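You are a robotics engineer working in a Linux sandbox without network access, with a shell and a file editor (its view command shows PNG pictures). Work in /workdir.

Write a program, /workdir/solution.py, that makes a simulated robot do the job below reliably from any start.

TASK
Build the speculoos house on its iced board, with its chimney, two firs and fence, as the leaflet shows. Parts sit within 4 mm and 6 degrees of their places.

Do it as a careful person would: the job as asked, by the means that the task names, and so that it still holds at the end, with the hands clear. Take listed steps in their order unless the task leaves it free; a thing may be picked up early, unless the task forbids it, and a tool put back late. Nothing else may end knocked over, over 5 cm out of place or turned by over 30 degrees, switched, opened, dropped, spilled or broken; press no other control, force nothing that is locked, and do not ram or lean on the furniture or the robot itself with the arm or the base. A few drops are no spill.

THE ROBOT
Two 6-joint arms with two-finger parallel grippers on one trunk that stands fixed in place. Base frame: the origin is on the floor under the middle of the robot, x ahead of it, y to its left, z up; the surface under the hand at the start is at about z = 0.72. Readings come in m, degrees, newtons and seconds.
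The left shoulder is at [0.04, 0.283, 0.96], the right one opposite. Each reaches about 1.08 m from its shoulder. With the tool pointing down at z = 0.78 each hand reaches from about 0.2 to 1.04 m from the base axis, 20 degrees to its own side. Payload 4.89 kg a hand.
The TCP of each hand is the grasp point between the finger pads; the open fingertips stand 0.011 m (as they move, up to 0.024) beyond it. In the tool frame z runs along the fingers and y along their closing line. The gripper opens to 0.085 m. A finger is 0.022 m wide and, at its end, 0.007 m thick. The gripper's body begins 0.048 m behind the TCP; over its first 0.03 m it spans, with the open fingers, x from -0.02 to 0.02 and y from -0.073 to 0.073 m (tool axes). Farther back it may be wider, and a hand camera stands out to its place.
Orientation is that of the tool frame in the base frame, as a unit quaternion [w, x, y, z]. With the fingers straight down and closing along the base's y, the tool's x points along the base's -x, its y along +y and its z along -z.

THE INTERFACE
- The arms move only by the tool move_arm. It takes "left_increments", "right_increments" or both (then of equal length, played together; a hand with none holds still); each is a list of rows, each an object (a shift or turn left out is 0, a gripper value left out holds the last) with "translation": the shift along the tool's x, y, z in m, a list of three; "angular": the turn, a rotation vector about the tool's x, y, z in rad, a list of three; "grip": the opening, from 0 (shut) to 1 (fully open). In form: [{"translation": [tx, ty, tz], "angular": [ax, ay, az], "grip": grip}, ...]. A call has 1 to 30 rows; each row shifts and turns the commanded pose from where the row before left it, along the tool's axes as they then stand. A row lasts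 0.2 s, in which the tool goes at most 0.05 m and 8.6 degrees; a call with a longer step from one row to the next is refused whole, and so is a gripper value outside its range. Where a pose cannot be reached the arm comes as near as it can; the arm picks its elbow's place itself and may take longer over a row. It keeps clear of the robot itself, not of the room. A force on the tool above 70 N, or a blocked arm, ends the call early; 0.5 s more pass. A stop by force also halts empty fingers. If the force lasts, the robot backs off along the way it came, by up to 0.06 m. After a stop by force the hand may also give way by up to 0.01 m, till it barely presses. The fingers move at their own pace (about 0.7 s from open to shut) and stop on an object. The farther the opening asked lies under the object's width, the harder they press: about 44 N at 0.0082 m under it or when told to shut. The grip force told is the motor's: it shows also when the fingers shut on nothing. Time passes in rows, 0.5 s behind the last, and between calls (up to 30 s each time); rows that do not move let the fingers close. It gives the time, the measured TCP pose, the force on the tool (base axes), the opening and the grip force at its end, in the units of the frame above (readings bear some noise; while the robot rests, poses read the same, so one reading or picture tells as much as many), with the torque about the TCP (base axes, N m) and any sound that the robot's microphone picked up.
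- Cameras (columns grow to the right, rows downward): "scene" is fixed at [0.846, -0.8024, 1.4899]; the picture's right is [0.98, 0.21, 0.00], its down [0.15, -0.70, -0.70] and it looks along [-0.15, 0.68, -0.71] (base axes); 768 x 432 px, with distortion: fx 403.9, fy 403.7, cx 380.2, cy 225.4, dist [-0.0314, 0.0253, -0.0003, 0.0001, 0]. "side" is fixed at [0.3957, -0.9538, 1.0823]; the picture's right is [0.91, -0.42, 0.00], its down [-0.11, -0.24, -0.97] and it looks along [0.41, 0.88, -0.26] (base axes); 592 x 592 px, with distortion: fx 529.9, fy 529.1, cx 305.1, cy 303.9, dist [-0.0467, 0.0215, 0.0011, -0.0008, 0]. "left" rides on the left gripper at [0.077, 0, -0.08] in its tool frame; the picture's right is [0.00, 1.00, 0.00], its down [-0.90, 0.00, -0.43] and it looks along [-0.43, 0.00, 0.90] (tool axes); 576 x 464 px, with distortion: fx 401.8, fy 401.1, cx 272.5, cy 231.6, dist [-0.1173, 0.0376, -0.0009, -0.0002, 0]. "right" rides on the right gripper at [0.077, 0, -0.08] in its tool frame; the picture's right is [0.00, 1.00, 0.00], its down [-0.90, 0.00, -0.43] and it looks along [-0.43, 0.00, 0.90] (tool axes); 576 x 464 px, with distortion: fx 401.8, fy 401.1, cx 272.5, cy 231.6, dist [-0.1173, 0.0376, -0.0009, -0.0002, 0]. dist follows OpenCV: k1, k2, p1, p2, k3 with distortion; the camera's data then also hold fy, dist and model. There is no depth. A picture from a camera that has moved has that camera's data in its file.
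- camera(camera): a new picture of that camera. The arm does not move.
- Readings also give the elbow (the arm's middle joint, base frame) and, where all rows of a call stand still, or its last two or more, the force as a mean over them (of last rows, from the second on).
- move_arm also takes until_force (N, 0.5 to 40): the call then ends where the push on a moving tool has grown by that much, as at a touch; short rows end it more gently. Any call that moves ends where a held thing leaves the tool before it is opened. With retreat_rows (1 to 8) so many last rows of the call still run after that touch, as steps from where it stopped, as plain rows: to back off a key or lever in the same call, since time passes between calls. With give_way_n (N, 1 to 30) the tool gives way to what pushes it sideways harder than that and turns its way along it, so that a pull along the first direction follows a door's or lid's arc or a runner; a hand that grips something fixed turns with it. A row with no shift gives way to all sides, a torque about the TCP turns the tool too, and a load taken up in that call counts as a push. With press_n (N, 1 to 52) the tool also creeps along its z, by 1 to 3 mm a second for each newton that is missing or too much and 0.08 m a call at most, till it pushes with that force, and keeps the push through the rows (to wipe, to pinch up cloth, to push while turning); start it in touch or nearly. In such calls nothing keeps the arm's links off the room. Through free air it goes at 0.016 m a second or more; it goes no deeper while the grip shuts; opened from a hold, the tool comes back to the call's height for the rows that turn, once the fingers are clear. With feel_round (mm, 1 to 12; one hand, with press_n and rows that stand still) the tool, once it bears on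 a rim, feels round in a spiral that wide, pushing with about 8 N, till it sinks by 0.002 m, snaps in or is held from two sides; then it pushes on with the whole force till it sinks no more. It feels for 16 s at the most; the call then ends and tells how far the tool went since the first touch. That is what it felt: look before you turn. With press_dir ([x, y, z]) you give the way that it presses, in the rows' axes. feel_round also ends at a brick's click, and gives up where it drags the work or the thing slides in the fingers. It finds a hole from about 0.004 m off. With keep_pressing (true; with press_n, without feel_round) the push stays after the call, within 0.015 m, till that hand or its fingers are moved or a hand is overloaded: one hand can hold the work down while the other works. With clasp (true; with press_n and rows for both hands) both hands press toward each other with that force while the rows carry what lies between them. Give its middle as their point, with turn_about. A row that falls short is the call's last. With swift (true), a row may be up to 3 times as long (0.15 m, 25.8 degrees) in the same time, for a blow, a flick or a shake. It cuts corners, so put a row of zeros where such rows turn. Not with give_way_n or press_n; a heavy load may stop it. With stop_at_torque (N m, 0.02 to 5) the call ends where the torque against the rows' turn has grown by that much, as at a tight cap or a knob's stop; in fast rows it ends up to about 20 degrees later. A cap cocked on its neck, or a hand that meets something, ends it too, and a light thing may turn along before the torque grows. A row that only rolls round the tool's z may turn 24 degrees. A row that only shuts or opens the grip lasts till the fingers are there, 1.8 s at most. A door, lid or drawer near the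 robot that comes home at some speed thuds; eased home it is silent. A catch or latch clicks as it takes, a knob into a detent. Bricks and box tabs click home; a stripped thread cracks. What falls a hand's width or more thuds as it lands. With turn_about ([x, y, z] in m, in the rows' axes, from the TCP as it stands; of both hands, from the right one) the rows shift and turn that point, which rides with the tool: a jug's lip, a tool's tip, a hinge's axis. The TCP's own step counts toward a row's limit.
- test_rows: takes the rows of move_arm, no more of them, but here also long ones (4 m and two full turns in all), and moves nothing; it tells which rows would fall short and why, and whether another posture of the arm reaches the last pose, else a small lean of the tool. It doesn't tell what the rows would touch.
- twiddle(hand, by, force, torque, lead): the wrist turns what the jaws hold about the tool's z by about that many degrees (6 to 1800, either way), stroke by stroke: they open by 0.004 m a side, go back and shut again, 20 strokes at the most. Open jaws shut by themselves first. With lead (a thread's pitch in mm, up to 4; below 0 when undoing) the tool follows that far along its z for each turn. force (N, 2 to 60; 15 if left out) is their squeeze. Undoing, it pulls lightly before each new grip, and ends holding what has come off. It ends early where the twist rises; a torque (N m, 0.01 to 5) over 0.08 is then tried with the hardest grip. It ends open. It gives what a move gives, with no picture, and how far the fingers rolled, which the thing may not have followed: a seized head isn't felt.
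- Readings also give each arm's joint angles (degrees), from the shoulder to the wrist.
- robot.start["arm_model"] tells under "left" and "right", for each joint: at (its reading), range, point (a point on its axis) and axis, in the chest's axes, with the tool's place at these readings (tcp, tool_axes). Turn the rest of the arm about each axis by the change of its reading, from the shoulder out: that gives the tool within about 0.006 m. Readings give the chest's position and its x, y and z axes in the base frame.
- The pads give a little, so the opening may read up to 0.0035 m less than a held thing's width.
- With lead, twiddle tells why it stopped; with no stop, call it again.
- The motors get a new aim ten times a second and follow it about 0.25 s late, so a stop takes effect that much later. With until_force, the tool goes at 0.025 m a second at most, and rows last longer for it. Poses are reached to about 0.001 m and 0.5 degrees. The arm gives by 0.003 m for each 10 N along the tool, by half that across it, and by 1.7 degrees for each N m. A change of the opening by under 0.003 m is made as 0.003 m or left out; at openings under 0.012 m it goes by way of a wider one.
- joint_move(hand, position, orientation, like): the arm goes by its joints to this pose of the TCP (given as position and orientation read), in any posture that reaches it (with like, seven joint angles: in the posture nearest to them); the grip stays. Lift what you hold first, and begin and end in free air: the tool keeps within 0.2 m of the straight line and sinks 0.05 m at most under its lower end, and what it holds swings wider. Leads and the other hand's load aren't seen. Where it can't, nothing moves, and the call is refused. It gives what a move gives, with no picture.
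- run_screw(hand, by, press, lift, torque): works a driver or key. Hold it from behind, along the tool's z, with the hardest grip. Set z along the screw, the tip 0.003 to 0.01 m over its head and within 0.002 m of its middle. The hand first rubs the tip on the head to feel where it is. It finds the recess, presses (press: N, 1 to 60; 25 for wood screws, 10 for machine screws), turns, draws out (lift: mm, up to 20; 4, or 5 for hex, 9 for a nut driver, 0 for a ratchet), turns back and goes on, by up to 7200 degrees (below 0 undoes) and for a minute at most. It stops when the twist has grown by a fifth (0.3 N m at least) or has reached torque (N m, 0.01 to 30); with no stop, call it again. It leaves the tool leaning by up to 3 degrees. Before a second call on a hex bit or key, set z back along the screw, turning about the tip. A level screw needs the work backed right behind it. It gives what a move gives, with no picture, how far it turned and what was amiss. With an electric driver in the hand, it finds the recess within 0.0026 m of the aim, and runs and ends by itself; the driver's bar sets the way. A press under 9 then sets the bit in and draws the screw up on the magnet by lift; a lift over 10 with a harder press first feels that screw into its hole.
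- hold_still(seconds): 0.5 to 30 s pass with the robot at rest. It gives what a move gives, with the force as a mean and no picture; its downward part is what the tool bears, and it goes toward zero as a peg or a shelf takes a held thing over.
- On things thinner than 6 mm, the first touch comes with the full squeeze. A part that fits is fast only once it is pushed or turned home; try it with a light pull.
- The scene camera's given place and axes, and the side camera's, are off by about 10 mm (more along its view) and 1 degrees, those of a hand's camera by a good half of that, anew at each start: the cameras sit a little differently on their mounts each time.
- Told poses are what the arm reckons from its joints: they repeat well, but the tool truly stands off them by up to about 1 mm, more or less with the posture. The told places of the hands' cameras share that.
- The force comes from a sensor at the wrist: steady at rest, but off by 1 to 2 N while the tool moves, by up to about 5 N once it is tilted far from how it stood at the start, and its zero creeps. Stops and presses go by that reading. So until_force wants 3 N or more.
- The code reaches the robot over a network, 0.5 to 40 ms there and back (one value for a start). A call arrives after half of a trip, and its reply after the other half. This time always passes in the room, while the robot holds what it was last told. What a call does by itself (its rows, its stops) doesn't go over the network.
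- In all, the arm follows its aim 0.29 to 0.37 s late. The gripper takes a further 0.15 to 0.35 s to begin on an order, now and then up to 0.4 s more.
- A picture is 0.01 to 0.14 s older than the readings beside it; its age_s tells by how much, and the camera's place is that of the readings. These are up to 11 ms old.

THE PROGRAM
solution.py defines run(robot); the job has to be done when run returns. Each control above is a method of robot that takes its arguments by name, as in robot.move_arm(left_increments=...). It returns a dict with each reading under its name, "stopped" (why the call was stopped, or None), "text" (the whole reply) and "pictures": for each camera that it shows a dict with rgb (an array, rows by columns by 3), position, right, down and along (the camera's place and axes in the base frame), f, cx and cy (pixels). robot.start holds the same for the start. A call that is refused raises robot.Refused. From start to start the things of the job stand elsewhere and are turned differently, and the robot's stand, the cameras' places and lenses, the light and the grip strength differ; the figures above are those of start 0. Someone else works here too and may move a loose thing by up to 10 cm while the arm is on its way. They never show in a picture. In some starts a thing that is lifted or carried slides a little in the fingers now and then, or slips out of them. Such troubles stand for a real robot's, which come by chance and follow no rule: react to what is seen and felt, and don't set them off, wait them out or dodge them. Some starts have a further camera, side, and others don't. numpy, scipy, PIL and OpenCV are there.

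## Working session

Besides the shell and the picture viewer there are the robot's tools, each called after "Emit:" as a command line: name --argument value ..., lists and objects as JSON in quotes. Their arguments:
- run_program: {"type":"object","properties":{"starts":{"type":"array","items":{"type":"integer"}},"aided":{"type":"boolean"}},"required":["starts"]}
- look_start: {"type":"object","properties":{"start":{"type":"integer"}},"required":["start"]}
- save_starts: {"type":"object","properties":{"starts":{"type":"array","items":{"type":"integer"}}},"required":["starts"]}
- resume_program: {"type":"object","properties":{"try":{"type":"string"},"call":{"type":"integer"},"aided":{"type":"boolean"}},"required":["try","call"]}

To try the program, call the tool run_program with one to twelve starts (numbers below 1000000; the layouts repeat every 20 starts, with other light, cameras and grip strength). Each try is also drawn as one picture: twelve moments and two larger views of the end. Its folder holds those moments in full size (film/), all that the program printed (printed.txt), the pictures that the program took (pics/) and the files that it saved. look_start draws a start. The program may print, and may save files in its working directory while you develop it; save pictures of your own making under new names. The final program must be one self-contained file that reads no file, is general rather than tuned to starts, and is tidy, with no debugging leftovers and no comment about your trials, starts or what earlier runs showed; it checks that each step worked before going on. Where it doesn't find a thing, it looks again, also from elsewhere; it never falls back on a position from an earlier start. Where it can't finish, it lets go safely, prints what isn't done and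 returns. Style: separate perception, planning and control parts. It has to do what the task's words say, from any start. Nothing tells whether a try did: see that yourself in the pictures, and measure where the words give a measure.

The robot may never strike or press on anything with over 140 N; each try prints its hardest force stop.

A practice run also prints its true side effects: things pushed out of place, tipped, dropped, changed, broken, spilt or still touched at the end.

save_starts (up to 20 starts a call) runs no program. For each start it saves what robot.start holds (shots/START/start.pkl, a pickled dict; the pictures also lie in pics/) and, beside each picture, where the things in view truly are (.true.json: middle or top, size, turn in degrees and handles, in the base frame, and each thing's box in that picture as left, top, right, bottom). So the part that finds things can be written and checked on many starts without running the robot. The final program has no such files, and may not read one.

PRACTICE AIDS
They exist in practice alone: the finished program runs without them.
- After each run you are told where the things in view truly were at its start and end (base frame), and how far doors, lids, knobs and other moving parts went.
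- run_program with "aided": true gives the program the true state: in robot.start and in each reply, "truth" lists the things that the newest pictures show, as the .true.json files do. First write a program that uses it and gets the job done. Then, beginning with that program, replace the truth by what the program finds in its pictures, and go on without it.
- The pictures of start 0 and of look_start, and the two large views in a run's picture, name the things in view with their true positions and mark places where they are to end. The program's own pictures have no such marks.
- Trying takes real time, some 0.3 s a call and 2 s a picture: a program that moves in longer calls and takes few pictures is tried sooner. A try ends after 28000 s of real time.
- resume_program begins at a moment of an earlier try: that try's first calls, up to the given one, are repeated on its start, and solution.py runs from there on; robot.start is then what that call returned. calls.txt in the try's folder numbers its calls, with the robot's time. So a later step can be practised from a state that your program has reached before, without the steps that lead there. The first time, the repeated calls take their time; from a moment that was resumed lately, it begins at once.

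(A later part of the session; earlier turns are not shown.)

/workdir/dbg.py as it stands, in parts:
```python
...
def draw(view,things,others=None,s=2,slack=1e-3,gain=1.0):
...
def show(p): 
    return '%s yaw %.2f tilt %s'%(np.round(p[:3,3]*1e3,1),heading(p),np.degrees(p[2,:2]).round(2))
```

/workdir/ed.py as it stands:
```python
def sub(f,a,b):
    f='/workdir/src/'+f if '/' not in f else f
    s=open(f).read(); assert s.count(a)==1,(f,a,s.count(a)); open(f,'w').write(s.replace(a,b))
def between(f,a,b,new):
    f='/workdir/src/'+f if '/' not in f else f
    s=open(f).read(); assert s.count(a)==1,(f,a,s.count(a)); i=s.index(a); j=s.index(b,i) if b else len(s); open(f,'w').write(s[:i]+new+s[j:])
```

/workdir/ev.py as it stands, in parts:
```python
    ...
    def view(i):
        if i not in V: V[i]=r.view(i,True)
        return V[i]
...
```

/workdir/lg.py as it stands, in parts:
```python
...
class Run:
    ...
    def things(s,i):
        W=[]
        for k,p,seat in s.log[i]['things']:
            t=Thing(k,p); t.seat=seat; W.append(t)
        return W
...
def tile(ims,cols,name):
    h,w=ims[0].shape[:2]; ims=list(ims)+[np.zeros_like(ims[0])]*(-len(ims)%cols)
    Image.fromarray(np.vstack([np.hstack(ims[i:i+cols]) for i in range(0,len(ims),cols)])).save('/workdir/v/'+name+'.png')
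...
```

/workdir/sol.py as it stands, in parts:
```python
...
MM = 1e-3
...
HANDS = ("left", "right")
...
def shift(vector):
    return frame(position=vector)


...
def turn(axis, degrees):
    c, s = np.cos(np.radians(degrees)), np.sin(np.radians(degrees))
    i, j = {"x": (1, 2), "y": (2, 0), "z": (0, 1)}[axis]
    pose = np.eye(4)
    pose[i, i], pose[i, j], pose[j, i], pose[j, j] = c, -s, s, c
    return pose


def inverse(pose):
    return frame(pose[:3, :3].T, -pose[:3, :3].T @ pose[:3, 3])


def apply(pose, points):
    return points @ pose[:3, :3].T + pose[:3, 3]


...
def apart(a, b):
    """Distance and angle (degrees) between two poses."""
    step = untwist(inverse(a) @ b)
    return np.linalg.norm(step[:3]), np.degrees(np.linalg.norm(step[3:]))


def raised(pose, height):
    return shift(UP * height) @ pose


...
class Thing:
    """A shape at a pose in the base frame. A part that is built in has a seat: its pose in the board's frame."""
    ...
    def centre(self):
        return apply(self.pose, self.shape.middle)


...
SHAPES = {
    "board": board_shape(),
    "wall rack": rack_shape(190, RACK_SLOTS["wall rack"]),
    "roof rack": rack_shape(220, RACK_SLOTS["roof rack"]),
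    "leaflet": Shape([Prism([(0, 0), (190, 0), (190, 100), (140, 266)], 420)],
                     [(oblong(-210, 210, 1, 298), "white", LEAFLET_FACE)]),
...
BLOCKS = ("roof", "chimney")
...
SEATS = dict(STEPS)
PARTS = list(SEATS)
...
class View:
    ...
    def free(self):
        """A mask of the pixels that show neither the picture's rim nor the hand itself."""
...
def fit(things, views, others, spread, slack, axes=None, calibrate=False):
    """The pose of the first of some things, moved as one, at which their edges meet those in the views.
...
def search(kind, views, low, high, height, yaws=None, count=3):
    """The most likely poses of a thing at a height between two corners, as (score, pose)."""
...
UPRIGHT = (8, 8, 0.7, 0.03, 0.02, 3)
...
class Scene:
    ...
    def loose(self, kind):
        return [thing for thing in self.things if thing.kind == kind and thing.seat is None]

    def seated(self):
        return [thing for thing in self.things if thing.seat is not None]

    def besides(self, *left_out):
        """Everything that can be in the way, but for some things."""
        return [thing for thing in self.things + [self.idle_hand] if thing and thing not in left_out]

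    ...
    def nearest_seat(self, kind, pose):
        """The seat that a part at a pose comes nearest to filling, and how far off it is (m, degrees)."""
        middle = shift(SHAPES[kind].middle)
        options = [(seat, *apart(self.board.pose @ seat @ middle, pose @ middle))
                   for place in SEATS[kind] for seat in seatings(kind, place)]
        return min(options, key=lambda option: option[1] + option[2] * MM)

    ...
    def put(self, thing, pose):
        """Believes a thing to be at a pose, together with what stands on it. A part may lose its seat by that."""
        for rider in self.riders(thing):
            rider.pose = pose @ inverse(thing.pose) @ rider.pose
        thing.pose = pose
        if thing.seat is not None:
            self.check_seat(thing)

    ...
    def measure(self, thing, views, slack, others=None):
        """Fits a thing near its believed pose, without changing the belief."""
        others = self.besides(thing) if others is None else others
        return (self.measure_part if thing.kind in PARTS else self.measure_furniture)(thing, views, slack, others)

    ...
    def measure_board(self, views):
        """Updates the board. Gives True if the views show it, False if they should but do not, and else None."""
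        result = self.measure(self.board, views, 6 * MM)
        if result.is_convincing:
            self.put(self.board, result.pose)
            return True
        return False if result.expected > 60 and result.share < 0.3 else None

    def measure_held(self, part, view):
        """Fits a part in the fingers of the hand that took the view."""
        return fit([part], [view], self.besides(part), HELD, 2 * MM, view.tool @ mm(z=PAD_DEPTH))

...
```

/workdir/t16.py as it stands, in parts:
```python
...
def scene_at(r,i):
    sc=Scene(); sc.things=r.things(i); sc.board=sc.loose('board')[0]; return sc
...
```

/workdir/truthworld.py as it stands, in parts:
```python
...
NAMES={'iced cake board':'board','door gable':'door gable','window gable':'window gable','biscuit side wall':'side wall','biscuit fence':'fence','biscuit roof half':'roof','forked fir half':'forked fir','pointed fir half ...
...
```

View /workdir/runs/015_start137/film.png

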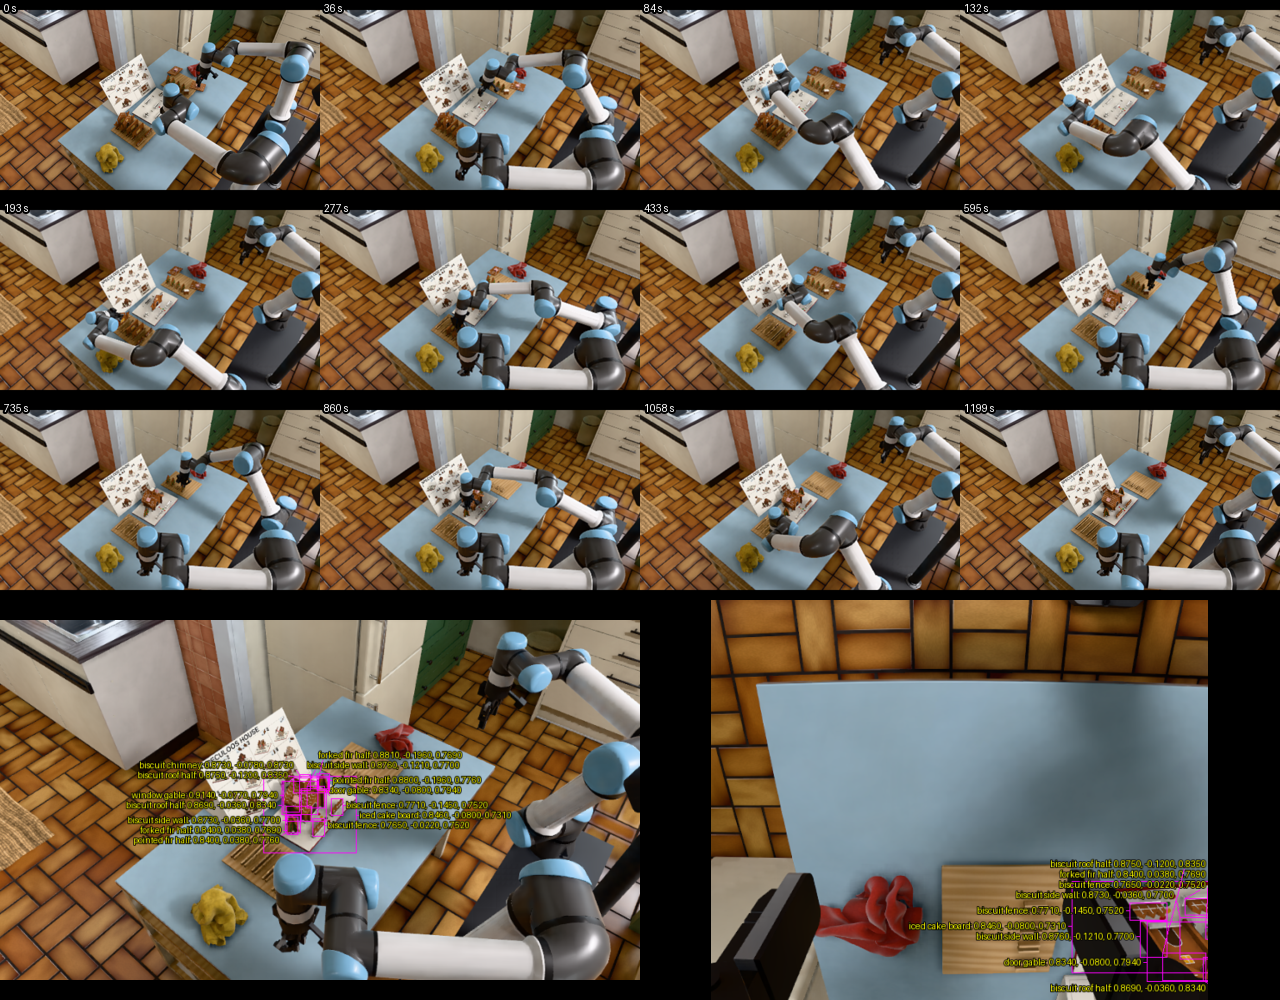

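```bash
cd /workdir && cat endchk.py && cat > t23.py <<'EOF'
from endchk import *
EOF
cat sm.py | head -30
```

```text
# deviations of the parts from their seats, from the last truth of aided logs:  python3 endchk.py 014
from lg import *
import sys
def deviations(tr):
    b=[t for t in tr if NAMES.get(t['name'])=='board'][0]; B=shift((*b['centre'][:2],.732))@turn('z',b['yaw']); out=[]
    for t in tr:
        k=NAMES.get(t['name'])
        if k not in PARTS: continue
        c=np.array(t['centre']); s=min(SEATS[k],key=lambda s:np.linalg.norm(apply(B@s,SHAPES[k].middle)-c))
        d=apply(inverse(B),c)-apply(s,SHAPES[k].middle); yaw=(t['yaw']-heading(B@s)+90)%180-90
        out.append((np.linalg.norm(d)*1e3,k,(d*1e3).round(1),round(yaw),round(t.get('tilt',tilt(s))-tilt(s))))
    return out
if __name__=='__main__':
  for d in sorted(glob.glob(f'runs/{sys.argv[1]}_*')):
    r=Run(os.path.basename(d)); tr=max([e['truth'] for e in r.log[-3:]][::-1],key=len); o=sorted(deviations(tr),key=lambda x:-x[0])
    print(d.split('start')[-1],len(o),'|'.join(' %s %.1f %s y%d t%d'%(x[1],x[0],x[2],x[3],x[4]) for x in o[:3]),'| max angle',max(max(abs(x[3]),abs(x[4])) for x in o))
# compact per-part summary of traces:  python3 sm.py 013 [starts...]
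import sys,glob,re
for d in sorted(glob.glob(f'/workdir/runs/{sys.argv[1]}_*')):
    if sys.argv[2:] and d.split('start')[-1] not in sys.argv[2:]: continue
    out=[]; cur=''
    for l in open(d+'/trace.txt'):
        if ' TAKE ' in l:
            out.append(cur)
            m=re.search(r'TAKE (.*?) (left|right).*spot \[(.*?)\] lean (\d+)',l)
            cur='%s %s%s:'%(m[1][:4].strip(),m[2][0],m[4] if m[4]!='0' else '')
        elif ' grip ' in l: cur+=' %dN'%float(l.split()[-2])
        elif ' felt ' in l: cur+=' %.0f'%(float(re.search(r'off \[(.*?)\]',l)[1].split()[2])-3)
        elif 'PUT BACK' in l: cur+=' BACK'
        elif 'SETBACK' in l: cur+=' !'+('STUCK ' if 'STUCK' in l else '')+' '.join(l.split()[-3:])
        elif ' NOTE ' in l: cur+=' '+l.split(' NOTE ')[1].split('#')[0].strip()
        elif 'left the tool' in l: cur+=' DROP'
        elif 'Traceback' in l: cur+=' CRASH'
    print('==',d.split('start')[-1],'|'.join(out+[cur]).replace(' -0',' 0'))
```

```bash
cd /workdir && cat > t23.py <<'EOF'
# mean deviation per seat, in board and base axes
from endchk import *
import collections
np.set_printoptions(suppress=True,precision=1,linewidth=200)
A=collections.defaultdict(list); 
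for d in sorted(sum((glob.glob(f'runs/{n}_*') for n in sys.argv[1:]),[])):
    r=Run(os.path.basename(d)); tr=max([e['truth'] for e in r.log[-3:]][::-1],key=len)
    ts=[t for t in tr if NAMES.get(t['name']) in PARTS]; b=[t for t in tr if NAMES.get(t['name'])=='board'][0]
    # refine yaw from all parts
    yaw=b['yaw']+np.mean([(t['yaw']-b['yaw']+45)%90-45 for t in ts+[b] if abs((t['yaw']-b['yaw']+45)%90-45)<2])
    B=shift((*b['centre'][:2],.732))@turn('z',yaw); row=[]
    for t in ts:
        k=NAMES[t['name']]; c=np.array(t['centre']); i=int(np.argmin([np.linalg.norm(apply(B@s,SHAPES[k].middle)-c) for s in SEATS[k]])); s=SEATS[k][i]
        dv=(apply(inverse(B),c)-apply(s,SHAPES[k].middle))*1e3
        if np.linalg.norm(dv)<5: A[k,i].append(np.r_[dv,B[:2,:2]@dv[:2]])
        if k in BLOCKS: row.append('%s%d %s'%(k[0],i,dv[:2]))
    print(d[-3:],'yaw %4.0f'%yaw,*row)
for k,v in sorted(A.items()): v=np.array(v); print(k,'mean',v.mean(0),'sd',v.std(0),'max',np.abs(v).max(0))
EOF
python3 t23.py 014 015; python3 sm.py 015
```

```text
104 yaw   86 r1 [-1.1  0.4] r0 [-0.4  0.6] c0 [ 0.3 -0.9]
105 yaw    1 r1 [-1.   1.4] r0 [0.5 0.6] c0 [-0.7  1. ]
106 yaw  -85 r0 [0.9 0.4] r1 [-0.1 -1.3] c0 [ 0.3 -0.9]
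107 yaw  -83 r1 [-0.2  0.2] r0 [ 0.8 -0.9] c0 [0.4 0.2]
108 yaw  -90 r1 [-1.1  0.3] r0 [ 0.4 -0.3] c0 [ 0.2 -0. ]
110 yaw   89 r0 [ 1.8 -0.2] r1 [ 0.2 -0.8] c0 [0.5 0. ]
111 yaw  -99 r1 [0. 0.] r0 [0.2 1.7] c0 [-0.1 -0.7]
112 yaw  -92 r1 [ 0.9 -2.3] r0 [1.3 2.4] c0 [1.1 0.1]
113 yaw  -94 r1 [-0.4  0.1] r0 [0.4 0.1] c0 [0.  0.1]
116 yaw  176 r0 [ 1.6 -2. ] r1 [ 0.8 -1.7] c0 [1.1 0.1]
117 yaw  -87 r1 [0.1 0.1] r0 [ 0.7 -0.1] c0 [0.4 0. ]
118 yaw  -90 r1 [-0.4 -0.2] r0 [0.2 0.2] c0 [-0.1 -0. ]
120 yaw   90 r0 [1.  1.4] r1 [-0.5 -0.4] c0 [0.7 1. ]
121 yaw  -93 r1 [-0.7 -1.2] r0 [-0.2  0.2] c0 [-0.4 -1. ]
122 yaw  -88 r1 [0.7 1.4] r0 [ 1.1 -2.4] c0 [ 0.9 -2. ]
123 yaw  146 r0 [ 0.5 -1.2] r1 [-0.9  0.2] c0 [-0.2 -0.5]
124 yaw   86 r1 [-1.  -0.6] r0 [-0.3 -0.4] c0 [-0.7  0. ]
129 yaw  -88 r1 [0.8 0.6] r0 [ 1.3 -1.6] c0 [ 1. -1.]
134 yaw    2 r0 [ 0.4 -0.7] r1 [-0.2 -1.3] c0 [0.1 0. ]
135 yaw  165 r0 [ 0.5 -0.2] r1 [0.1 0.2] c0 [0.8 0.1]
136 yaw  176 r0 [ 0.7 -0.4] r1 [-0.  -0.5] c0 [ 0.4 -1.9]
137 yaw  -88 r1 [-1.2 -3.2] r0 [-0.5 -0.7] c0 [-0.9 -0.9]
138 yaw  -91 r1 [ 0.4 -1.6] r0 [ 0.9 -0.4] c0 [ 0.6 -1. ]
139 yaw  -90 r0 [0.2 0.2] r1 [-0.4  0.8] c0 [-0.1 -1. ]
('chimney', 0) mean [ 0.2 -0.4  0.7 -0.4  0. ] sd [0.6 0.8 0.  0.6 0.7] max [1.1 2.  0.7 2.  1.9]
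('door gable', 0) mean [ 0.2 -0.   0.3  0.1 -0.2] sd [0.6 0.5 0.  0.5 0.6] max [1.4 1.1 0.3 1.  1.4]
('fence', 0) mean [ 0.3  0.   0.   0.1 -0.1] sd [0.8 0.5 0.  0.6 0.7] max [1.7 1.  0.  1.2 1.7]
('fence', 1) mean [ 0.2  0.   0.  -0.  -0.1] sd [0.7 0.6 0.  0.7 0.7] max [1.7 1.1 0.  1.5 1.7]
('forked fir', 0) mean [ 0.1 -0.1  0.  -0.5  0.1] sd [0.7 0.9 0.  0.8 0.7] max [1.5 2.  0.  2.  1.5]
('forked fir', 1) mean [ 0.3 -0.1  0.  -0.2 -0.1] sd [0.5 0.8 0.  0.6 0.7] max [1.5 1.6 0.  1.6 1.6]
('pointed fir', 0) mean [ 0.1 -0.1  0.  -0.6  0. ] sd [0.6 1.2 0.  1.  0.7] max [1.3 3.3 0.  3.3 1.7]
('pointed fir', 1) mean [ 0.2 -0.2  0.  -0.1 -0. ] sd [0.6 0.9 0.  0.9 0.7] max [1.  1.9 0.  1.9 1.2]
('roof', 0) mean [ 0.6 -0.2  0.3 -0.2 -0.1] sd [0.6 1.1 0.  1.  0.9] max [1.8 2.4 0.3 2.4 2.1]
('roof', 1) mean [-0.2 -0.4  0.3 -0.3  0. ] sd [0.6 1.1 0.2 1.  0.8] max [1.2 3.2 0.7 3.2 1.8]
('side wall', 0) mean [ 0.5  0.4 -0.5  0.2 -0.4] sd [0.7 0.7 0.2 0.9 0.7] max [1.9 2.  0.5 2.  1.9]
('side wall', 1) mean [ 0.1 -0.  -0.3  0.4  0. ] sd [0.8 0.8 0.4 0.8 0.6] max [2.2 1.4 0.5 2.2 1.6]
('window gable', 0) mean [ 0.1  0.2  0.3  0.2 -0.1] sd [0.5 0.4 0.  0.4 0.5] max [1.3 1.1 0.3 1.1 1.3]
== 120 |door l: 5N 1|wind l: 5N -1|side l: 4N 0|side l: 5N 1|roof r: 13N -1|roof r: 15N 1|chim r: 16N 1|fork r: 5N 1|fork r: 4N 0|poin r: 4N 1|poin r: 6N 1|fenc l: 29N -1|fenc l: 5N -1
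== 121 |door l: 4N 0|wind l: 4N 0|side l: 3N -1|side l: 4N 1|roof l20: 11N 1|roof r: found !it had been|roof r: 11N 1|chim r: 13N 2|fork l: 3N 0|fork r: 4N 1|poin r10: 4N 3|poin r: 4N 1|fenc l: 4N 0|fenc l: 4N -1
== 122 |door l: 4N 9 !not sit right|door l: 5N 2|wind l: 4N 7|side l: 4N 38 2|side l: 4N 1|roof l10: 9N 0|roof r: 10N 4|chim r: 10N 8|fork r: 5N 2|fork r: 4N 1|poin r: 6N 2|poin r: 3N -2 found !not sit right|poin r87: 4N handover|poin l: 7N 3|fenc l: 3N 11 !not sit right|fenc l: 4N 8|fenc l: 32N 7
== 123 |door l: 4N 1|wind l: 4N 1|side l: 5N 0|side l: 27N 12|roof r: 9N 1|roof r: found !it had been|roof r: 10N 1|chim r: 11N 1|fork r: 5N 1|fork r: 4N 0|poin r: 3N 1|poin r: 5N 1|fenc l: 3N -2|fenc l: 3N -1
== 124 |door l: 5N 1|wind l: 4N 0|side l: 4N -1|side l: 3N 1|roof r: 11N -1|roof r: 11N -1|chim r: 10N 1|fork r: 5N 0|fork r: 3N -2|poin r: 6N -1|poin r: 4N 1|fenc l: 3N -1|fenc l: 4N 8
== 129 |door l: 5N 1|wind l10: 5N 8 !not sit right|wind l10: 3N 4|side l10: 6N 1|side l: 5N 1|roof l20: 12N 0|roof r: 10N 0|chim r: 11N 3|fork r10: 5N 0|fork r: 4N 0|poin r: 5N 1|poin r: 3N 0|fenc l: 32N 8|fenc l: 4N -2
== 134 |door l: 4N 10 !not sit right|door r: 3N 1|wind l: 5N 0|side l: 4N 0|side l: 4N 0|roof r: 10N -1|roof r: 10N !of the fingers BACK|roof r: 9N -1|chim r: 11N DROP !of the fingers unfound found|chim r30: 9N 1|fork r: 5N 0|fork r: 5N 0|poin r: 4N 1|poin r: 5N 1|fenc l: 4N 9|fenc l: 3N 0
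== 135 |door l: 30N 1|wind l: 5N 1|side l: 3N -2|side l: 3N 0|roof r: 10N 1|roof r: 11N -1|chim r: 10N 1|fork r: 4N 1|fork r: 5N 1|poin r: 4N -2|poin r: 5N 1|fenc l: 4N -1|fenc l: 4N -1
== 136 |door l: 5N 1|wind l: 4N 0|side l: 4N 54 0|side l: 3N 1|roof r40: 11N 0|roof r: 11N 2 found|chim r: 8N 2|fork r10: 4N 1|fork r: 5N 1|poin r20: 3N 1|poin r: 6N 2|fenc l: 4N -1|fenc l: 4N 1
== 137 |door l20: 3N 1|wind l50: 6N 0|side r20: 32N 36 0|side l20: 5N 0|roof r30: 19N -2|roof r10: 12N 0|chim r10: 14N 2|fork r10: 5N 2|fork r: 5N 1|poin r: 5N 1|poin r: 5N 0|fenc r: 4N 0|fenc l: 3N 0 !not sit right|fenc r: 4N -1
== 138 |door l: 3N 1|wind l: 3N -2|side l: 4N 1|side l: 3N 1|roof r30: 14N 0|roof r: 15N 1|chim r: 13N 1|fork r: 5N 0|fork r: 5N 1|poin r: 3N 0|poin r: 3N -1|fenc l: 3N -1|fenc l: 4N -1
== 139 |door l: 4N 1|wind l: 4N 7 !not sit right|wind l: 38N 0|side l: 5N 0|side l: 4N 1|roof r30: 15N 0|roof r: 17N 1|chim r: 14N 2|fork r: 4N 0|fork r: 4N 0|poin r: 5N 2|poin r: 4N 0|fenc l: 4N 5|fenc l: 4N 0
```

```bash
cd /workdir && cat > t24.py <<'EOF'
# post-release measurement of roofs/chimney against the truth (board axes)
from endchk import *
from t16 import scene_at
import re
rows=[]
for d in sorted(sum((glob.glob(f'runs/{n}') for n in sys.argv[1:]),[])):
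    r=Run(os.path.basename(d)); tr=max([e['truth'] for e in r.log[-3:]][::-1],key=len)
    ts=[t for t in tr if NAMES.get(t['name']) in PARTS]; b=[t for t in tr if NAMES.get(t['name'])=='board'][0]
    yaw=b['yaw']+np.mean([(t['yaw']-b['yaw']+45)%90-45 for t in ts+[b] if abs((t['yaw']-b['yaw']+45)%90-45)<2])
    B=shift((*b['centre'][:2],.732))@turn('z',yaw)
    L=open(d+'/trace.txt').read().split('\n'); out=[]
    for j,l in enumerate(L):
        m=re.search(r'measure (roof|chimney) \[([\d, ]+)\]',l)
        if not m or 'PLACED' not in L[j+1]: continue
        k=m[1]; ids=[int(x) for x in m[2].split(',')]
        sc=scene_at(r,ids[-1]); part=min(sc.loose(k),key=lambda t:sc.nearest_seat(k,t.pose)[1])
        if sc.nearest_seat(k,part.pose)[1]>.01: continue
        vs=[r.view(i) for i in ids]
        sc.measure_board(vs); seat=sc.nearest_seat(k,part.pose)[0]
        dev=lambda P,Bd:(apply(inverse(Bd)@P,SHAPES[k].middle)-apply(seat,SHAPES[k].middle))*1e3
        res=sc.measure(part,vs,8*MM); free=fit([Thing(k,res.pose)],vs,sc.besides(part),(3,3,3,1,1,1) ,3*MM)
        c=apply(B@seat,SHAPES[k].middle); t=min((t for t in ts if NAMES[t['name']]==k),key=lambda t:np.linalg.norm(c-t['centre']))
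        true=(apply(inverse(B),np.array(t['centre']))-apply(seat,SHAPES[k].middle))*1e3
        a,f=dev(res.pose,sc.board.pose),dev(free.pose,sc.board.pose)
        rows.append(np.r_[true[1],a[1],f[1]]); out.append('%s true %.1f meas %.1f (|%.1f|) free %.1f'%(k[0],true[1],a[1],np.linalg.norm(a),f[1]))
    print(d[-3:],' | '.join(out),flush=True)
rows=np.array(rows); print('rms true',rows[:,0].std(),'meas-true',(rows[:,1]-rows[:,0]).std(),'free-true',(rows[:,2]-rows[:,0]).std())
EOF
export OMP_NUM_THREADS=1; python3 t24.py '014_start11*' '014_start10[5-8]' > /tmp/a.txt 2>&1 & python3 t24.py '015_*' > /tmp/b.txt 2>&1; wait; cat /tmp/a.txt /tmp/b.txt
```

```text
105 r true 1.4 meas 1.1 (|1.4|) free 1.2 | r true 0.6 meas 0.4 (|1.2|) free 0.4 | c true 1.0 meas 1.1 (|1.5|) free 1.1
106 r true -1.3 meas -0.1 (|0.7|) free -0.0 | r true 0.4 meas 1.0 (|1.6|) free 1.0 | c true -0.9 meas -0.2 (|0.8|) free -0.3
107 r true 0.2 meas -0.1 (|0.3|) free -0.3 | r true -0.9 meas -0.8 (|1.1|) free -0.8 | c true 0.2 meas 0.1 (|1.1|) free -0.0
108 r true -0.3 meas 0.5 (|0.9|) free 0.6 | r true 0.3 meas 0.9 (|0.9|) free 0.9 | c true -0.0 meas -0.3 (|1.0|) free -0.4
110 r true -0.2 meas 0.7 (|0.7|) free 0.7 | r true -0.8 meas 0.0 (|0.7|) free 0.2 | c true 0.0 meas 0.7 (|1.3|) free 0.7
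111 r true 0.0 meas -0.2 (|0.2|) free -0.2 | r true 1.7 meas 0.4 (|0.8|) free 0.5 | c true -0.7 meas -0.7 (|1.5|) free -0.5
112 r true -2.3 meas -2.8 (|2.8|) free -2.9 | r true 2.4 meas 1.3 (|1.6|) free 1.1 | c true 0.1 meas 0.6 (|1.8|) free 1.0
113 r true 0.1 meas 0.3 (|1.0|) free 0.3 | r true 0.1 meas -0.2 (|0.8|) free -0.2 | c true 0.1 meas -0.3 (|1.3|) free -0.2
116 r true -1.7 meas -0.9 (|1.1|) free -0.9 | r true -2.0 meas -1.0 (|1.2|) free -0.9 | c true 0.1 meas 0.2 (|0.7|) free 0.2
117 r true 0.1 meas 0.1 (|1.0|) free 0.2 | r true -0.1 meas 0.1 (|0.9|) free 0.2 | c true 0.0 meas 0.1 (|0.7|) free 0.1
118 r true -0.2 meas -0.3 (|0.5|) free -0.3 | r true 0.2 meas 0.8 (|0.9|) free 0.7 | c true -0.0 meas -0.0 (|0.8|) free 0.1
rms true 0.9401836083871254 meas-true 0.5709425993768431 free-true 0.6081843257631023
120 r true -0.4 meas -0.4 (|0.9|) free -0.3 | r true 1.4 meas 0.6 (|0.7|) free 0.6 | c true 1.0 meas 0.5 (|1.1|) free 0.4
121 r true -1.2 meas -0.3 (|0.7|) free -0.3 | r true 0.2 meas 0.1 (|0.7|) free 0.1 | c true -1.0 meas -0.7 (|1.6|) free -0.7
122 r true 1.4 meas 1.1 (|1.5|) free 1.2 | r true -2.4 meas -1.1 (|1.2|) free -1.1 | c true -2.0 meas -0.8 (|2.3|) free -0.8
123 r true -1.2 meas -0.6 (|1.0|) free -0.6 | r true 0.2 meas 0.7 (|0.8|) free 0.8 | c true -0.5 meas -0.4 (|1.2|) free -0.3
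124 r true -0.6 meas -0.1 (|0.6|) free -0.1 | r true -0.4 meas -0.3 (|1.1|) free -0.3 | c true 0.0 meas 0.0 (|0.9|) free -0.0
129 r true 0.6 meas 1.1 (|1.3|) free 1.2 | r true -1.6 meas -0.8 (|1.2|) free -0.9 | c true -1.0 meas 0.2 (|1.5|) free -0.1
134 r true -1.3 meas -0.6 (|0.7|) free -0.6 | r true -0.7 meas -1.0 (|1.0|) free -1.0 | c true 0.0 meas 0.8 (|1.0|) free 0.9
135 r true -0.2 meas 0.3 (|0.4|) free 0.3 | r true 0.2 meas 0.3 (|0.5|) free 0.3 | c true 0.1 meas 0.0 (|0.8|) free 0.1
136 r true -0.5 meas 0.2 (|0.6|) free 0.3 | c true -1.9 meas -0.9 (|1.2|) free -0.8
137 r true -3.2 meas -0.6 (|1.8|) free -0.4 | r true -0.7 meas -0.3 (|0.8|) free -0.3 | c true -0.9 meas 0.1 (|1.1|) free 0.2
138 r true -1.6 meas -0.6 (|1.0|) free -0.7 | r true -0.4 meas -0.3 (|0.8|) free -0.3 | c true -1.0 meas -0.2 (|1.4|) free -0.2
139 r true 0.8 meas 0.9 (|1.4|) free 1.0 | r true 0.2 meas 0.4 (|1.0|) free 0.4 | c true -1.0 meas -0.0 (|1.5|) free -0.6
rms true 1.0069795197197122 meas-true 0.6189515575511683 free-true 0.6286331772872173
```

```bash
cd /workdir && cat tr.py | head -20; grep -n -E "TAKE|PLACED|felt|measure roof|held" runs/015_start137/trace.txt | sed -n '/TAKE roof/,/TAKE forked/p' | cut -c1-170 | head -40
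```

```text
# truth of house parts relative to the true board for each logged picture: python3 tr.py 013_start104 from to [kind]
from lg import *
import sys
np.set_printoptions(suppress=True,linewidth=220,precision=1)
r=Run(sys.argv[1]); last={}
for i in range(int(sys.argv[2]),min(int(sys.argv[3]),len(r.log))):
    tr=r.log[i]['truth'] or []; B=[t for t in r.things(i) if t.kind=='board'][0]
    out=[]
    for k,t in enumerate(tr):
        if t['name'] not in NAMES or NAMES[t['name']] not in PARTS: continue
        if sys.argv[4:] and sys.argv[4] not in t['name']: continue
        c=apply(inverse(B.pose),np.array(t['centre']))*1e3
        if not sys.argv[4:] and (abs(c[0])>160 or abs(c[1])>105): continue
        s='%s %s y%.0f t%d'%(NAMES[t['name']][:6],c.round(0).astype(int),(t['yaw']-heading(B.pose)+90)%180-90,t['tilt'])
        if s not in last: out.append(s); last[s]=1
    if out: print(i,r.log[i]['hand'][0],'held' if r.log[i]['held'] else '',' | '.join(out))
75: 452.0 TAKE roof right [ 697.8 -456.2  730.5] y105.2 t[ 0. -0.] spot [12.  0. 24.] lean 30 w24
76: 461.6    measure roof [40] [-1.1 -0.  -0.3] [ 0.   0.  -0.7] 267/381 err [-2. -1.  2.] tilt 0/0 yaw -0
78: 465.0    measure roof [40, 41] [ 0.5 -0.8 -1.3] [ 0.  -0.   0.1] 646/794 err [-1. -1.  0.] tilt 0/0 yaw -0
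83: 491.4    held roof 43 [ 3.3 -0.   0. ] [ 0.  -0.1 -0.1] 168/270
85: 499.0    felt off [-0.6  0.7  1.5] stopped sq 19.9
87: 510.2    measure roof [44, 45] [ 1.6  1.3 -1.5] [-0.6 -0.   0.1] 598/752 err [ 0. -0. -1.] tilt 42/42 yaw 0
88: 510.2 PLACED
89: 510.2 TAKE roof right [ 960.  -499.1  723.9] y178.0 t[ 9.8 -0.5] spot [12.  0. 22.] lean 10 w24
90: 525.2    measure roof [46, 47] [ 2.8 -2.9  4.6] [ 0.7 -1.  -0.5] 838/949 err [-1. -0.  0.] tilt 11/11 yaw -1
92: 530.3    measure roof [46, 47, 48] [0.1 0.1 0.2] [ 0.  -0.1  0. ] 1275/1412 err [-1. -0.  0.] tilt 11/11 yaw -0
97: 558.5    held roof 50 [-0.4  0.2  0.1] [-0.   0.  -0.1] 195/289
98: 565.6    felt off [-0.2 -0.4  2.7] stopped sq 11.7
100: 577.5    measure roof [51, 52] [ 0.2 -0.3  0.2] [ 0.  -0.  -0.1] 620/684 err [-1. -1. -0.] tilt 42/42 yaw 0
101: 577.5 PLACED
102: 577.5 TAKE chimney right [ 727.1 -324.9  730.9] y41.2 t[-0.  0.] spot [-7.  0. 32.] lean 10 w22
110: 615.5    held chimney 56 [0.1 0.3 0. ] [ 0.   0.  -0.1] 90/109
111: 622.3    felt off [0.6 0.1 5.4] stopped sq 14.8
114: 633.4 PLACED
115: 633.4 TAKE forked fir right [ 819.9 -340.3  731.5] y-89.5 t[-0.  0.] spot [ 0.  0. 56.] lean 10 w7
```

```bash
cd /workdir && python3 - <<'EOF'
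from lg import *
r=Run('015_start137'); last=None
for i in range(41,len(r.log)):
    tr=r.log[i]['truth'] or []
    s=' | '.join('%s %s y%d t%d'%(NAMES[t['name']][:4],np.round(np.array(t['centre'])*1e3).astype(int),t['yaw'],t['tilt']) for t in tr if NAMES.get(t['name']) in('roof','board','door gable','window gable') and abs(t['centre'][1]+.08)<.1)
    if s!=last: print(i,r.log[i]['hand'][0],r.log[i]['held'] and r.log[i]['held'][0],s)
    last=s
EOF
sed -n 75,88p runs/015_start137/trace.txt | cut -c1-170
```

```text
41 r None boar [846 -80 731] y-87 t0 | door [834 -79 794] y-88 t0 | wind [914 -77 794] y-88 t0
42 r roof boar [846 -80 731] y-87 t0 | door [834 -79 794] y-88 t0 | wind [914 -77 794] y-88 t0 | roof [874 -38 894] y92 t42
43 r roof boar [846 -80 731] y-87 t0 | door [834 -79 794] y-88 t0 | wind [914 -77 794] y-88 t0 | roof [872 -36 853] y92 t42
44 r None boar [846 -80 731] y-87 t0 | door [834 -80 794] y-88 t0 | wind [914 -77 794] y-88 t0 | roof [869 -36 834] y92 t42
49 r roof boar [846 -80 731] y-87 t0 | door [834 -80 794] y-88 t0 | wind [914 -77 794] y-88 t0 | roof [869 -36 834] y92 t42 | roof [ 873 -117  896] y-87 t42
50 r roof boar [846 -80 731] y-87 t0 | door [834 -80 794] y-88 t0 | wind [914 -77 794] y-88 t0 | roof [869 -36 834] y92 t42 | roof [ 875 -119  854] y-88 t42
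51 r None boar [846 -80 731] y-87 t0 | door [834 -80 794] y-88 t0 | wind [914 -77 794] y-88 t0 | roof [870 -36 834] y92 t42 | roof [ 875 -120  835] y-88 t42
75 r None boar [846 -80 731] y-87 t0 | door [834 -80 794] y-88 t0 | wind [914 -77 794] y-88 t0 | roof [869 -36 834] y92 t42 | roof [ 875 -120  835] y-88 t42
 452.0 TAKE roof right [ 697.8 -456.2  730.5] y105.2 t[ 0. -0.] spot [12.  0. 24.] lean 30 w24
 461.6    measure roof [40] [-1.1 -0.  -0.3] [ 0.   0.  -0.7] 267/381 err [-2. -1.  2.] tilt 0/0 yaw -0
 465.0    there True 0.78
 465.0    measure roof [40, 41] [ 0.5 -0.8 -1.3] [ 0.  -0.   0.1] 646/794 err [-1. -1.  0.] tilt 0/0 yaw -0
 474.0    tries grip True 24.8 mm 19.6 N
 475.1    TRUE in hand roof [-1.   0.4  0.8 -0.1]
 487.4    measure board [42] [-1.7 -2.8  0.9] [-0.   0.  -0.6] 253/342 
 491.4    measure board [43] [ 0.1  0.3 -0.4] [ 0. -0.  0.] 221/296 
 491.4    held roof 43 [ 3.3 -0.   0. ] [ 0.  -0.1 -0.1] 168/270
 492.6    TRUE in hand roof [-1.7 -2.6  0.4  0.3]
 499.0    felt off [-0.6  0.7  1.5] stopped sq 19.9
 510.2    measure board [44, 45] [ 0.2 -0.3  0.1] [0.  0.  0.6] 123/123 
 510.2    measure roof [44, 45] [ 1.6  1.3 -1.5] [-0.6 -0.   0.1] 598/752 err [ 0. -0. -1.] tilt 42/42 yaw 0
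 510.2 PLACED
```

```bash
cd /workdir && cat vw.py; cat dbg.py | head -60
```

```text
# python3 vw.py run kind i j k ... : draws the believed thing of a kind nearest the picture's middle, cropped
from t16 import *
import sys
def crop(im,c,h):
    H,W=im.shape[:2]; x=int(np.clip(c[0],h,W-h)); y=int(np.clip(c[1],h,H-h)); return im[y-h:y+h,x-h:x+h]
r=Run(sys.argv[1]); kind=sys.argv[2]; ims=[]
ids=[int(a) for a in sys.argv[3:]]
sc=scene_at(r,ids[-1]); v0=r.view(ids[0])
t=min([t for t in sc.things if t.kind==kind],key=lambda t:np.linalg.norm(v0.project(t.centre[None])[0]-(288,232)))
for i in ids:
    v=r.view(i); im=draw(v,[t],sc.things,s=2,slack=1.2e-3); c=v.project(t.centre[None])[0]*2
    im=crop(im,c,260).copy(); cv2.putText(im,str(i),(5,20),0,.7,(255,0,255),2); ims.append(im)
tile(ims,min(3,len(ims)),'a')
from truthworld import *
from tools import loadcam,sheet
from xlib import q2R
from PIL import Image
PAL=np.array([(0,0,0),(120,160,220),(255,255,255),(200,80,0),(200,170,90),(255,150,200),(220,0,0),(255,255,0),(0,200,0)],np.uint8)
def mkview(pic,cam,opening=85,tool=None):
    axes=np.column_stack([pic[n] for n in('right','down','along')])
    if tool is None: tool=frame(axes,pic['position'])@inverse(CAMERA_MOUNT)
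    return View(pic,cam,tool,opening)
def draw(view,things,others=None,s=2,slack=1e-3,gain=1.0):
    im=cv2.resize(np.clip(view.rgb*gain,0,255).astype(np.uint8),None,fx=s,fy=s,interpolation=cv2.INTER_CUBIC)
    cs,_=cv2.findContours(cv2.resize(view.free,None,fx=s,fy=s,interpolation=0),cv2.RETR_LIST,cv2.CHAIN_APPROX_NONE); cv2.drawContours(im,cs,-1,(255,0,255),1)
    for t in things:
        oth=[o for o in (others if others is not None else things) if o is not t]
        e=contours(t.kind); P=apply(t.pose,e.points); ok=view.unhidden(P,[t]+oth,t)
        for u in view.project(P[ok]): cv2.circle(im,tuple(np.round((u+.5)*s-.5).astype(int)),0,(0,255,255),-1)
        m=match_edges(view,t,oth,slack)
        if m is None: continue
        r=np.sum((view.project(m.points)-m.pixels)*m.normals,1)
        for u,d in zip(m.pixels,r): cv2.circle(im,tuple(np.round((u+.5)*s-.5).astype(int)),1,(0,255,0) if abs(d)<.7 else (255,255,0) if abs(d)<1.5 else (255,0,0),-1)
    return im
def show(p): 
    return '%s yaw %.2f tilt %s'%(np.round(p[:3,3]*1e3,1),heading(p),np.degrees(p[2,:2]).round(2))
```

```bash
cd /workdir && python3 - <<'EOF'
from t16 import *
r=Run('015_start137'); ims=[]
for i in (42,43):
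    sc=scene_at(r,43); e=r.log[i]; kind,hold=r.log[42]['held']
    part=min(sc.loose('roof'),key=lambda t:apart(t.pose,r.log[43]['tool']@hold)[0]); part.pose=e['tool']@hold
    v=r.view(i); ims.append(draw(v,[sc.board,part]+sc.seated(),sc.things,s=1.4,slack=2e-3))
    sc=scene_at(r,42); part=min(sc.loose('roof'),key=lambda t:apart(t.pose,r.log[42]['tool']@hold)[0]); part.pose=e['tool']@hold
    f=fit([sc.board],[v],sc.besides(sc.board),UPRIGHT,6*MM); print(show(sc.board.pose),show(f.pose),f[1:])
tile(ims,2,'a')
EOF
```

```text
[846.3 -79.9 731.4] yaw -87.60 tilt [-0. -0.] [843.9 -79.  731.4] yaw -87.42 tilt [-0. -0.] (47, np.int64(47))
[846.3 -79.9 731.4] yaw -87.60 tilt [-0. -0.] [844.2 -80.  731.4] yaw -87.42 tilt [-0. -0.] (35, np.int64(35))
```

View /workdir/v/a.png

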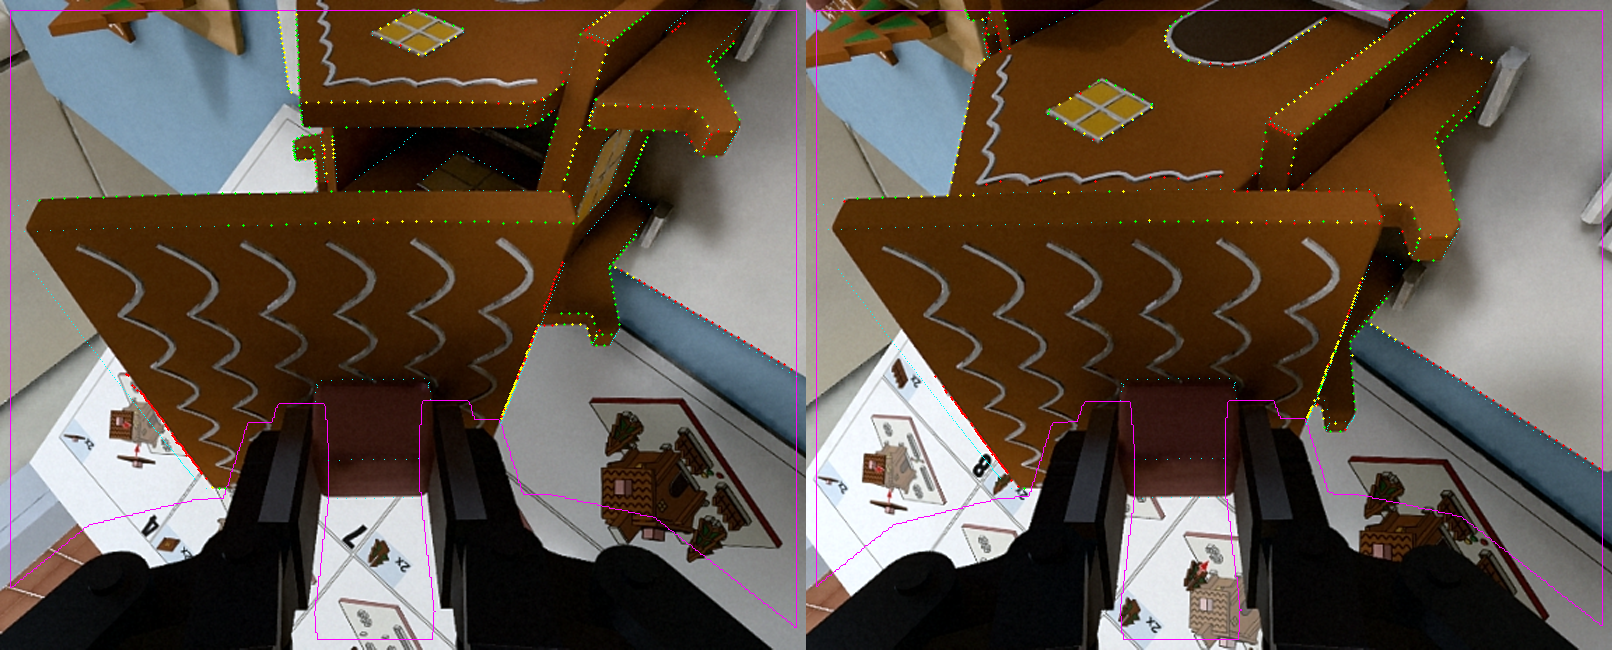

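```bash
cd /workdir && cat > t25.py <<'EOF'
# part-vs-board error at hover: hover fit, the hand's calibration, blends; with and without measure_held
from t16 import *
import collections
rows=[]
for d in sorted(sum((glob.glob(f'runs/{n}') for n in sys.argv[2:]),[])):
    r=Run(os.path.basename(d)); cal={}
    for i,e in enumerate(r.log[:22]):
        if e['hand'] not in cal and np.abs(e['mount']-np.eye(4)).max()>1e-6: cal[e['hand']]=[t for t in r.things(i) if t.kind=='board'][0].pose
    tr=max([e['truth'] for e in r.log[-3:]][::-1],key=len); b=[t for t in tr if NAMES.get(t['name'])=='board'][0]
    yaw=b['yaw']+np.mean([(t['yaw']-b['yaw']+45)%90-45 for t in tr if NAMES.get(t['name']) in PARTS+['board'] and abs((t['yaw']-b['yaw']+45)%90-45)<2])
    B=shift((*b['centre'][:2],.732))@turn('z',yaw)
    for i,e in enumerate(r.log[:-1]):
        if not e['held'] or not r.log[i-1]['held'] or r.log[i-1]['hand']!=e['hand'] or r.log[i+1]['held']: continue
        kind,hold=e['held']; sc=scene_at(r,i)
        part=min(sc.loose(kind),key=lambda t:apart(t.pose,e['tool']@hold)[0])
        seat,dist,_=sc.nearest_seat(kind,raised(e['tool']@hold,-0.04))
        ts=[t for t in e['truth'] if NAMES.get(t['name'])==kind]
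        if dist>0.07 or not ts: continue
        t=min(ts,key=lambda t:np.linalg.norm(part.centre-t['centre']))
        if abs(t['centre'][2]-part.centre[2])>.0035: continue
        first=sc.board.pose; after=[t for t in r.things(i+1) if t.kind=='board'][0].pose
        sc.put(sc.board,after); h=sc.measure_held(part,r.view(i)); hp=h.pose if h.is_convincing else part.pose
        m=SHAPES[kind].middle; R=(B@seat)[:2,:2] if kind!='roof' else B[:2,:2]
        eb=lambda P:(apply(P@seat,m)-apply(B@seat,m))[:2]@R*1e3
        ep=lambda P:(apply(P,m)-t['centre'])[:2]@R*1e3
        # tool y in the same axes
        rows.append((d[-3:],i,kind,e['hand'],eb(cal[e['hand']]),eb(first),eb(after),ep(part.pose),ep(hp)))
pickle.dump(rows,open(sys.argv[1],'wb'))
EOF
export OMP_NUM_THREADS=1; python3 t25.py /tmp/a.pk '014_start11*' '014_start10[5-8]' & python3 t25.py /tmp/b.pk '015_*'; wait; python3 - <<'EOF'
import pickle,numpy as np
np.set_printoptions(suppress=True,precision=2,linewidth=200)
R=pickle.load(open('/tmp/a.pk','rb'))+pickle.load(open('/tmp/b.pk','rb'))
for name,ks in (('gable',('door gable','window gable')),('wall',('side wall',)),('roof',('roof',)),('chimney',('chimney',)),('forked',('forked fir',)),('pointed',('pointed fir',)),('fence',('fence',))):
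    A=np.array([r[4:] for r in R if r[2] in ks]); cal,f,a,p0,p1=[A[:,k] for k in range(5)]
    print(name,len(A))
    for pn,p in (('raw',p0),('held',p1)):
        print('   ',pn,' '.join('%s rms%s max%s'%(n,np.sqrt(((b-p)**2).mean(0)),np.abs(b-p).max(0).round(1)) for n,b in (('cal',cal),('hov',a),('mix',(cal+a)/2))))
EOF
```

```text
Traceback (most recent call last):
  File "/workdir/t25.py", line 8, in <module>
    if e['hand'] not in cal and np.abs(e['mount']-np.eye(4)).max()>1e-6: cal[e['hand']]=[t for t in r.things(i) if t.kind=='board'][0].pose
                                                                                        ~~~~~~~~~~~~~~~~~~~~~~~~~~~~~~~~~~~~~~~~~~~^^^
IndexError: list index out of range
Traceback (most recent call last):
  File "/workdir/t25.py", line 8, in <module>
    if e['hand'] not in cal and np.abs(e['mount']-np.eye(4)).max()>1e-6: cal[e['hand']]=[t for t in r.things(i) if t.kind=='board'][0].pose
                                                                                        ~~~~~~~~~~~~~~~~~~~~~~~~~~~~~~~~~~~~~~~~~~~^^^
IndexError: list index out of range
Traceback (most recent call last):
  File "<stdin>", line 3, in <module>
FileNotFoundError: [Errno 2] No such file or directory: '/tmp/a.pk'
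```

```bash
cd /workdir && python3 - <<'EOF'
from ed import sub
s=open('t25.py').read()
a=s.index("    for i,e in enumerate(r.log[:22]):"); b=s.index("    tr=max(")
s=s[:a]+"""    B0=[t for t in r.things(24) if t.kind=='board'][0]
    for h in HANDS:
        ids=[i for i,e in enumerate(r.log[:22]) if e['hand']==h and np.abs(e['mount']-np.eye(4)).max()<1e-6][1:]
        cal[h]=fit([B0],[r.view(i,True) for i in ids],[],UPRIGHT,4*MM).pose
"""+s[b:]
open('t25.py','w').write(s)
EOF
cat > t25b.py <<'EOF'
import pickle,numpy as np
np.set_printoptions(suppress=True,precision=2,linewidth=200)
R=pickle.load(open('/tmp/a.pk','rb'))+pickle.load(open('/tmp/b.pk','rb'))
for name,ks in (('gable',('door gable','window gable')),('wall',('side wall',)),('roof',('roof',)),('chimney',('chimney',)),('forked',('forked fir',)),('pointed',('pointed fir',)),('fence',('fence',))):
    A=np.array([r[4:] for r in R if r[2] in ks]); cal,f,a,p0,p1=[A[:,k] for k in range(5)]
    print(name,len(A))
    for pn,p in (('raw',p0),('held',p1)):
        print('   ',pn,' '.join('%s rms%s max%s'%(n,np.sqrt(((b-p)**2).mean(0)),np.abs(b-p).max(0).round(1)) for n,b in (('cal',cal),('hov',a),('mix',(cal+a)/2))))
EOF
export OMP_NUM_THREADS=1; python3 t25.py /tmp/a.pk '014_start11*' '014_start10[5-8]' & python3 t25.py /tmp/b.pk '015_*'; wait; python3 t25b.py
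```

```text
gable 57
    raw cal rms[1.19 0.71] max[3.  1.7] hov rms[1.28 0.73] max[4.1 1.8] mix rms[1.2 0.7] max[3.6 1.7]
    held cal rms[1.13 0.65] max[3.  1.7] hov rms[1.2  0.58] max[4.1 1.7] mix rms[1.13 0.6 ] max[3.6 1.7]
wall 43
    raw cal rms[1.26 1.04] max[2.9 2.1] hov rms[1.17 1.07] max[2.3 2.3] mix rms[1.2  1.04] max[2.6 2.2]
    held cal rms[1.24 0.73] max[2.9 2. ] hov rms[1.15 0.69] max[2.3 1.8] mix rms[1.18 0.69] max[2.6 1.9]
roof 45
    raw cal rms[0.97 0.96] max[2.1 3.7] hov rms[1.02 1.02] max[2.5 2.9] mix rms[0.92 0.95] max[2.3 3.3]
    held cal rms[0.96 0.97] max[2.1 3.7] hov rms[0.98 1.04] max[2.5 2.9] mix rms[0.9  0.97] max[2.3 3.3]
chimney 21
    raw cal rms[0.88 0.68] max[2.4 1.5] hov rms[0.76 0.7 ] max[2.2 1.5] mix rms[0.79 0.68] max[2.3 1.4]
    held cal rms[0.85 0.62] max[2.4 1.5] hov rms[0.72 0.64] max[2.2 1.5] mix rms[0.76 0.62] max[2.3 1.4]
forked 44
    raw cal rms[0.9  0.92] max[2.2 3. ] hov rms[0.77 0.93] max[1.5 2.6] mix rms[0.8  0.86] max[1.7 2.5]
    held cal rms[0.85 0.78] max[2.1 2. ] hov rms[0.73 0.76] max[1.4 1.5] mix rms[0.75 0.69] max[1.6 1.8]
pointed 49
    raw cal rms[1.1  0.63] max[3.  1.1] hov rms[1.36 0.79] max[4.4 1.7] mix rms[1.17 0.67] max[3.4 1.3]
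    held cal rms[1.06 0.64] max[2.8 1.7] hov rms[1.29 0.63] max[4.3 1.7] mix rms[1.11 0.59] max[3.3 1.7]
fence 56
    raw cal rms[1.53 0.81] max[3.3 1.6] hov rms[1.54 1.05] max[3.6 2.7] mix rms[1.49 0.86] max[3.5 2. ]
    held cal rms[1.47 0.53] max[3.3 1.5] hov rms[1.49 0.78] max[3.6 1.6] mix rms[1.44 0.56] max[3.5 1.3]
```

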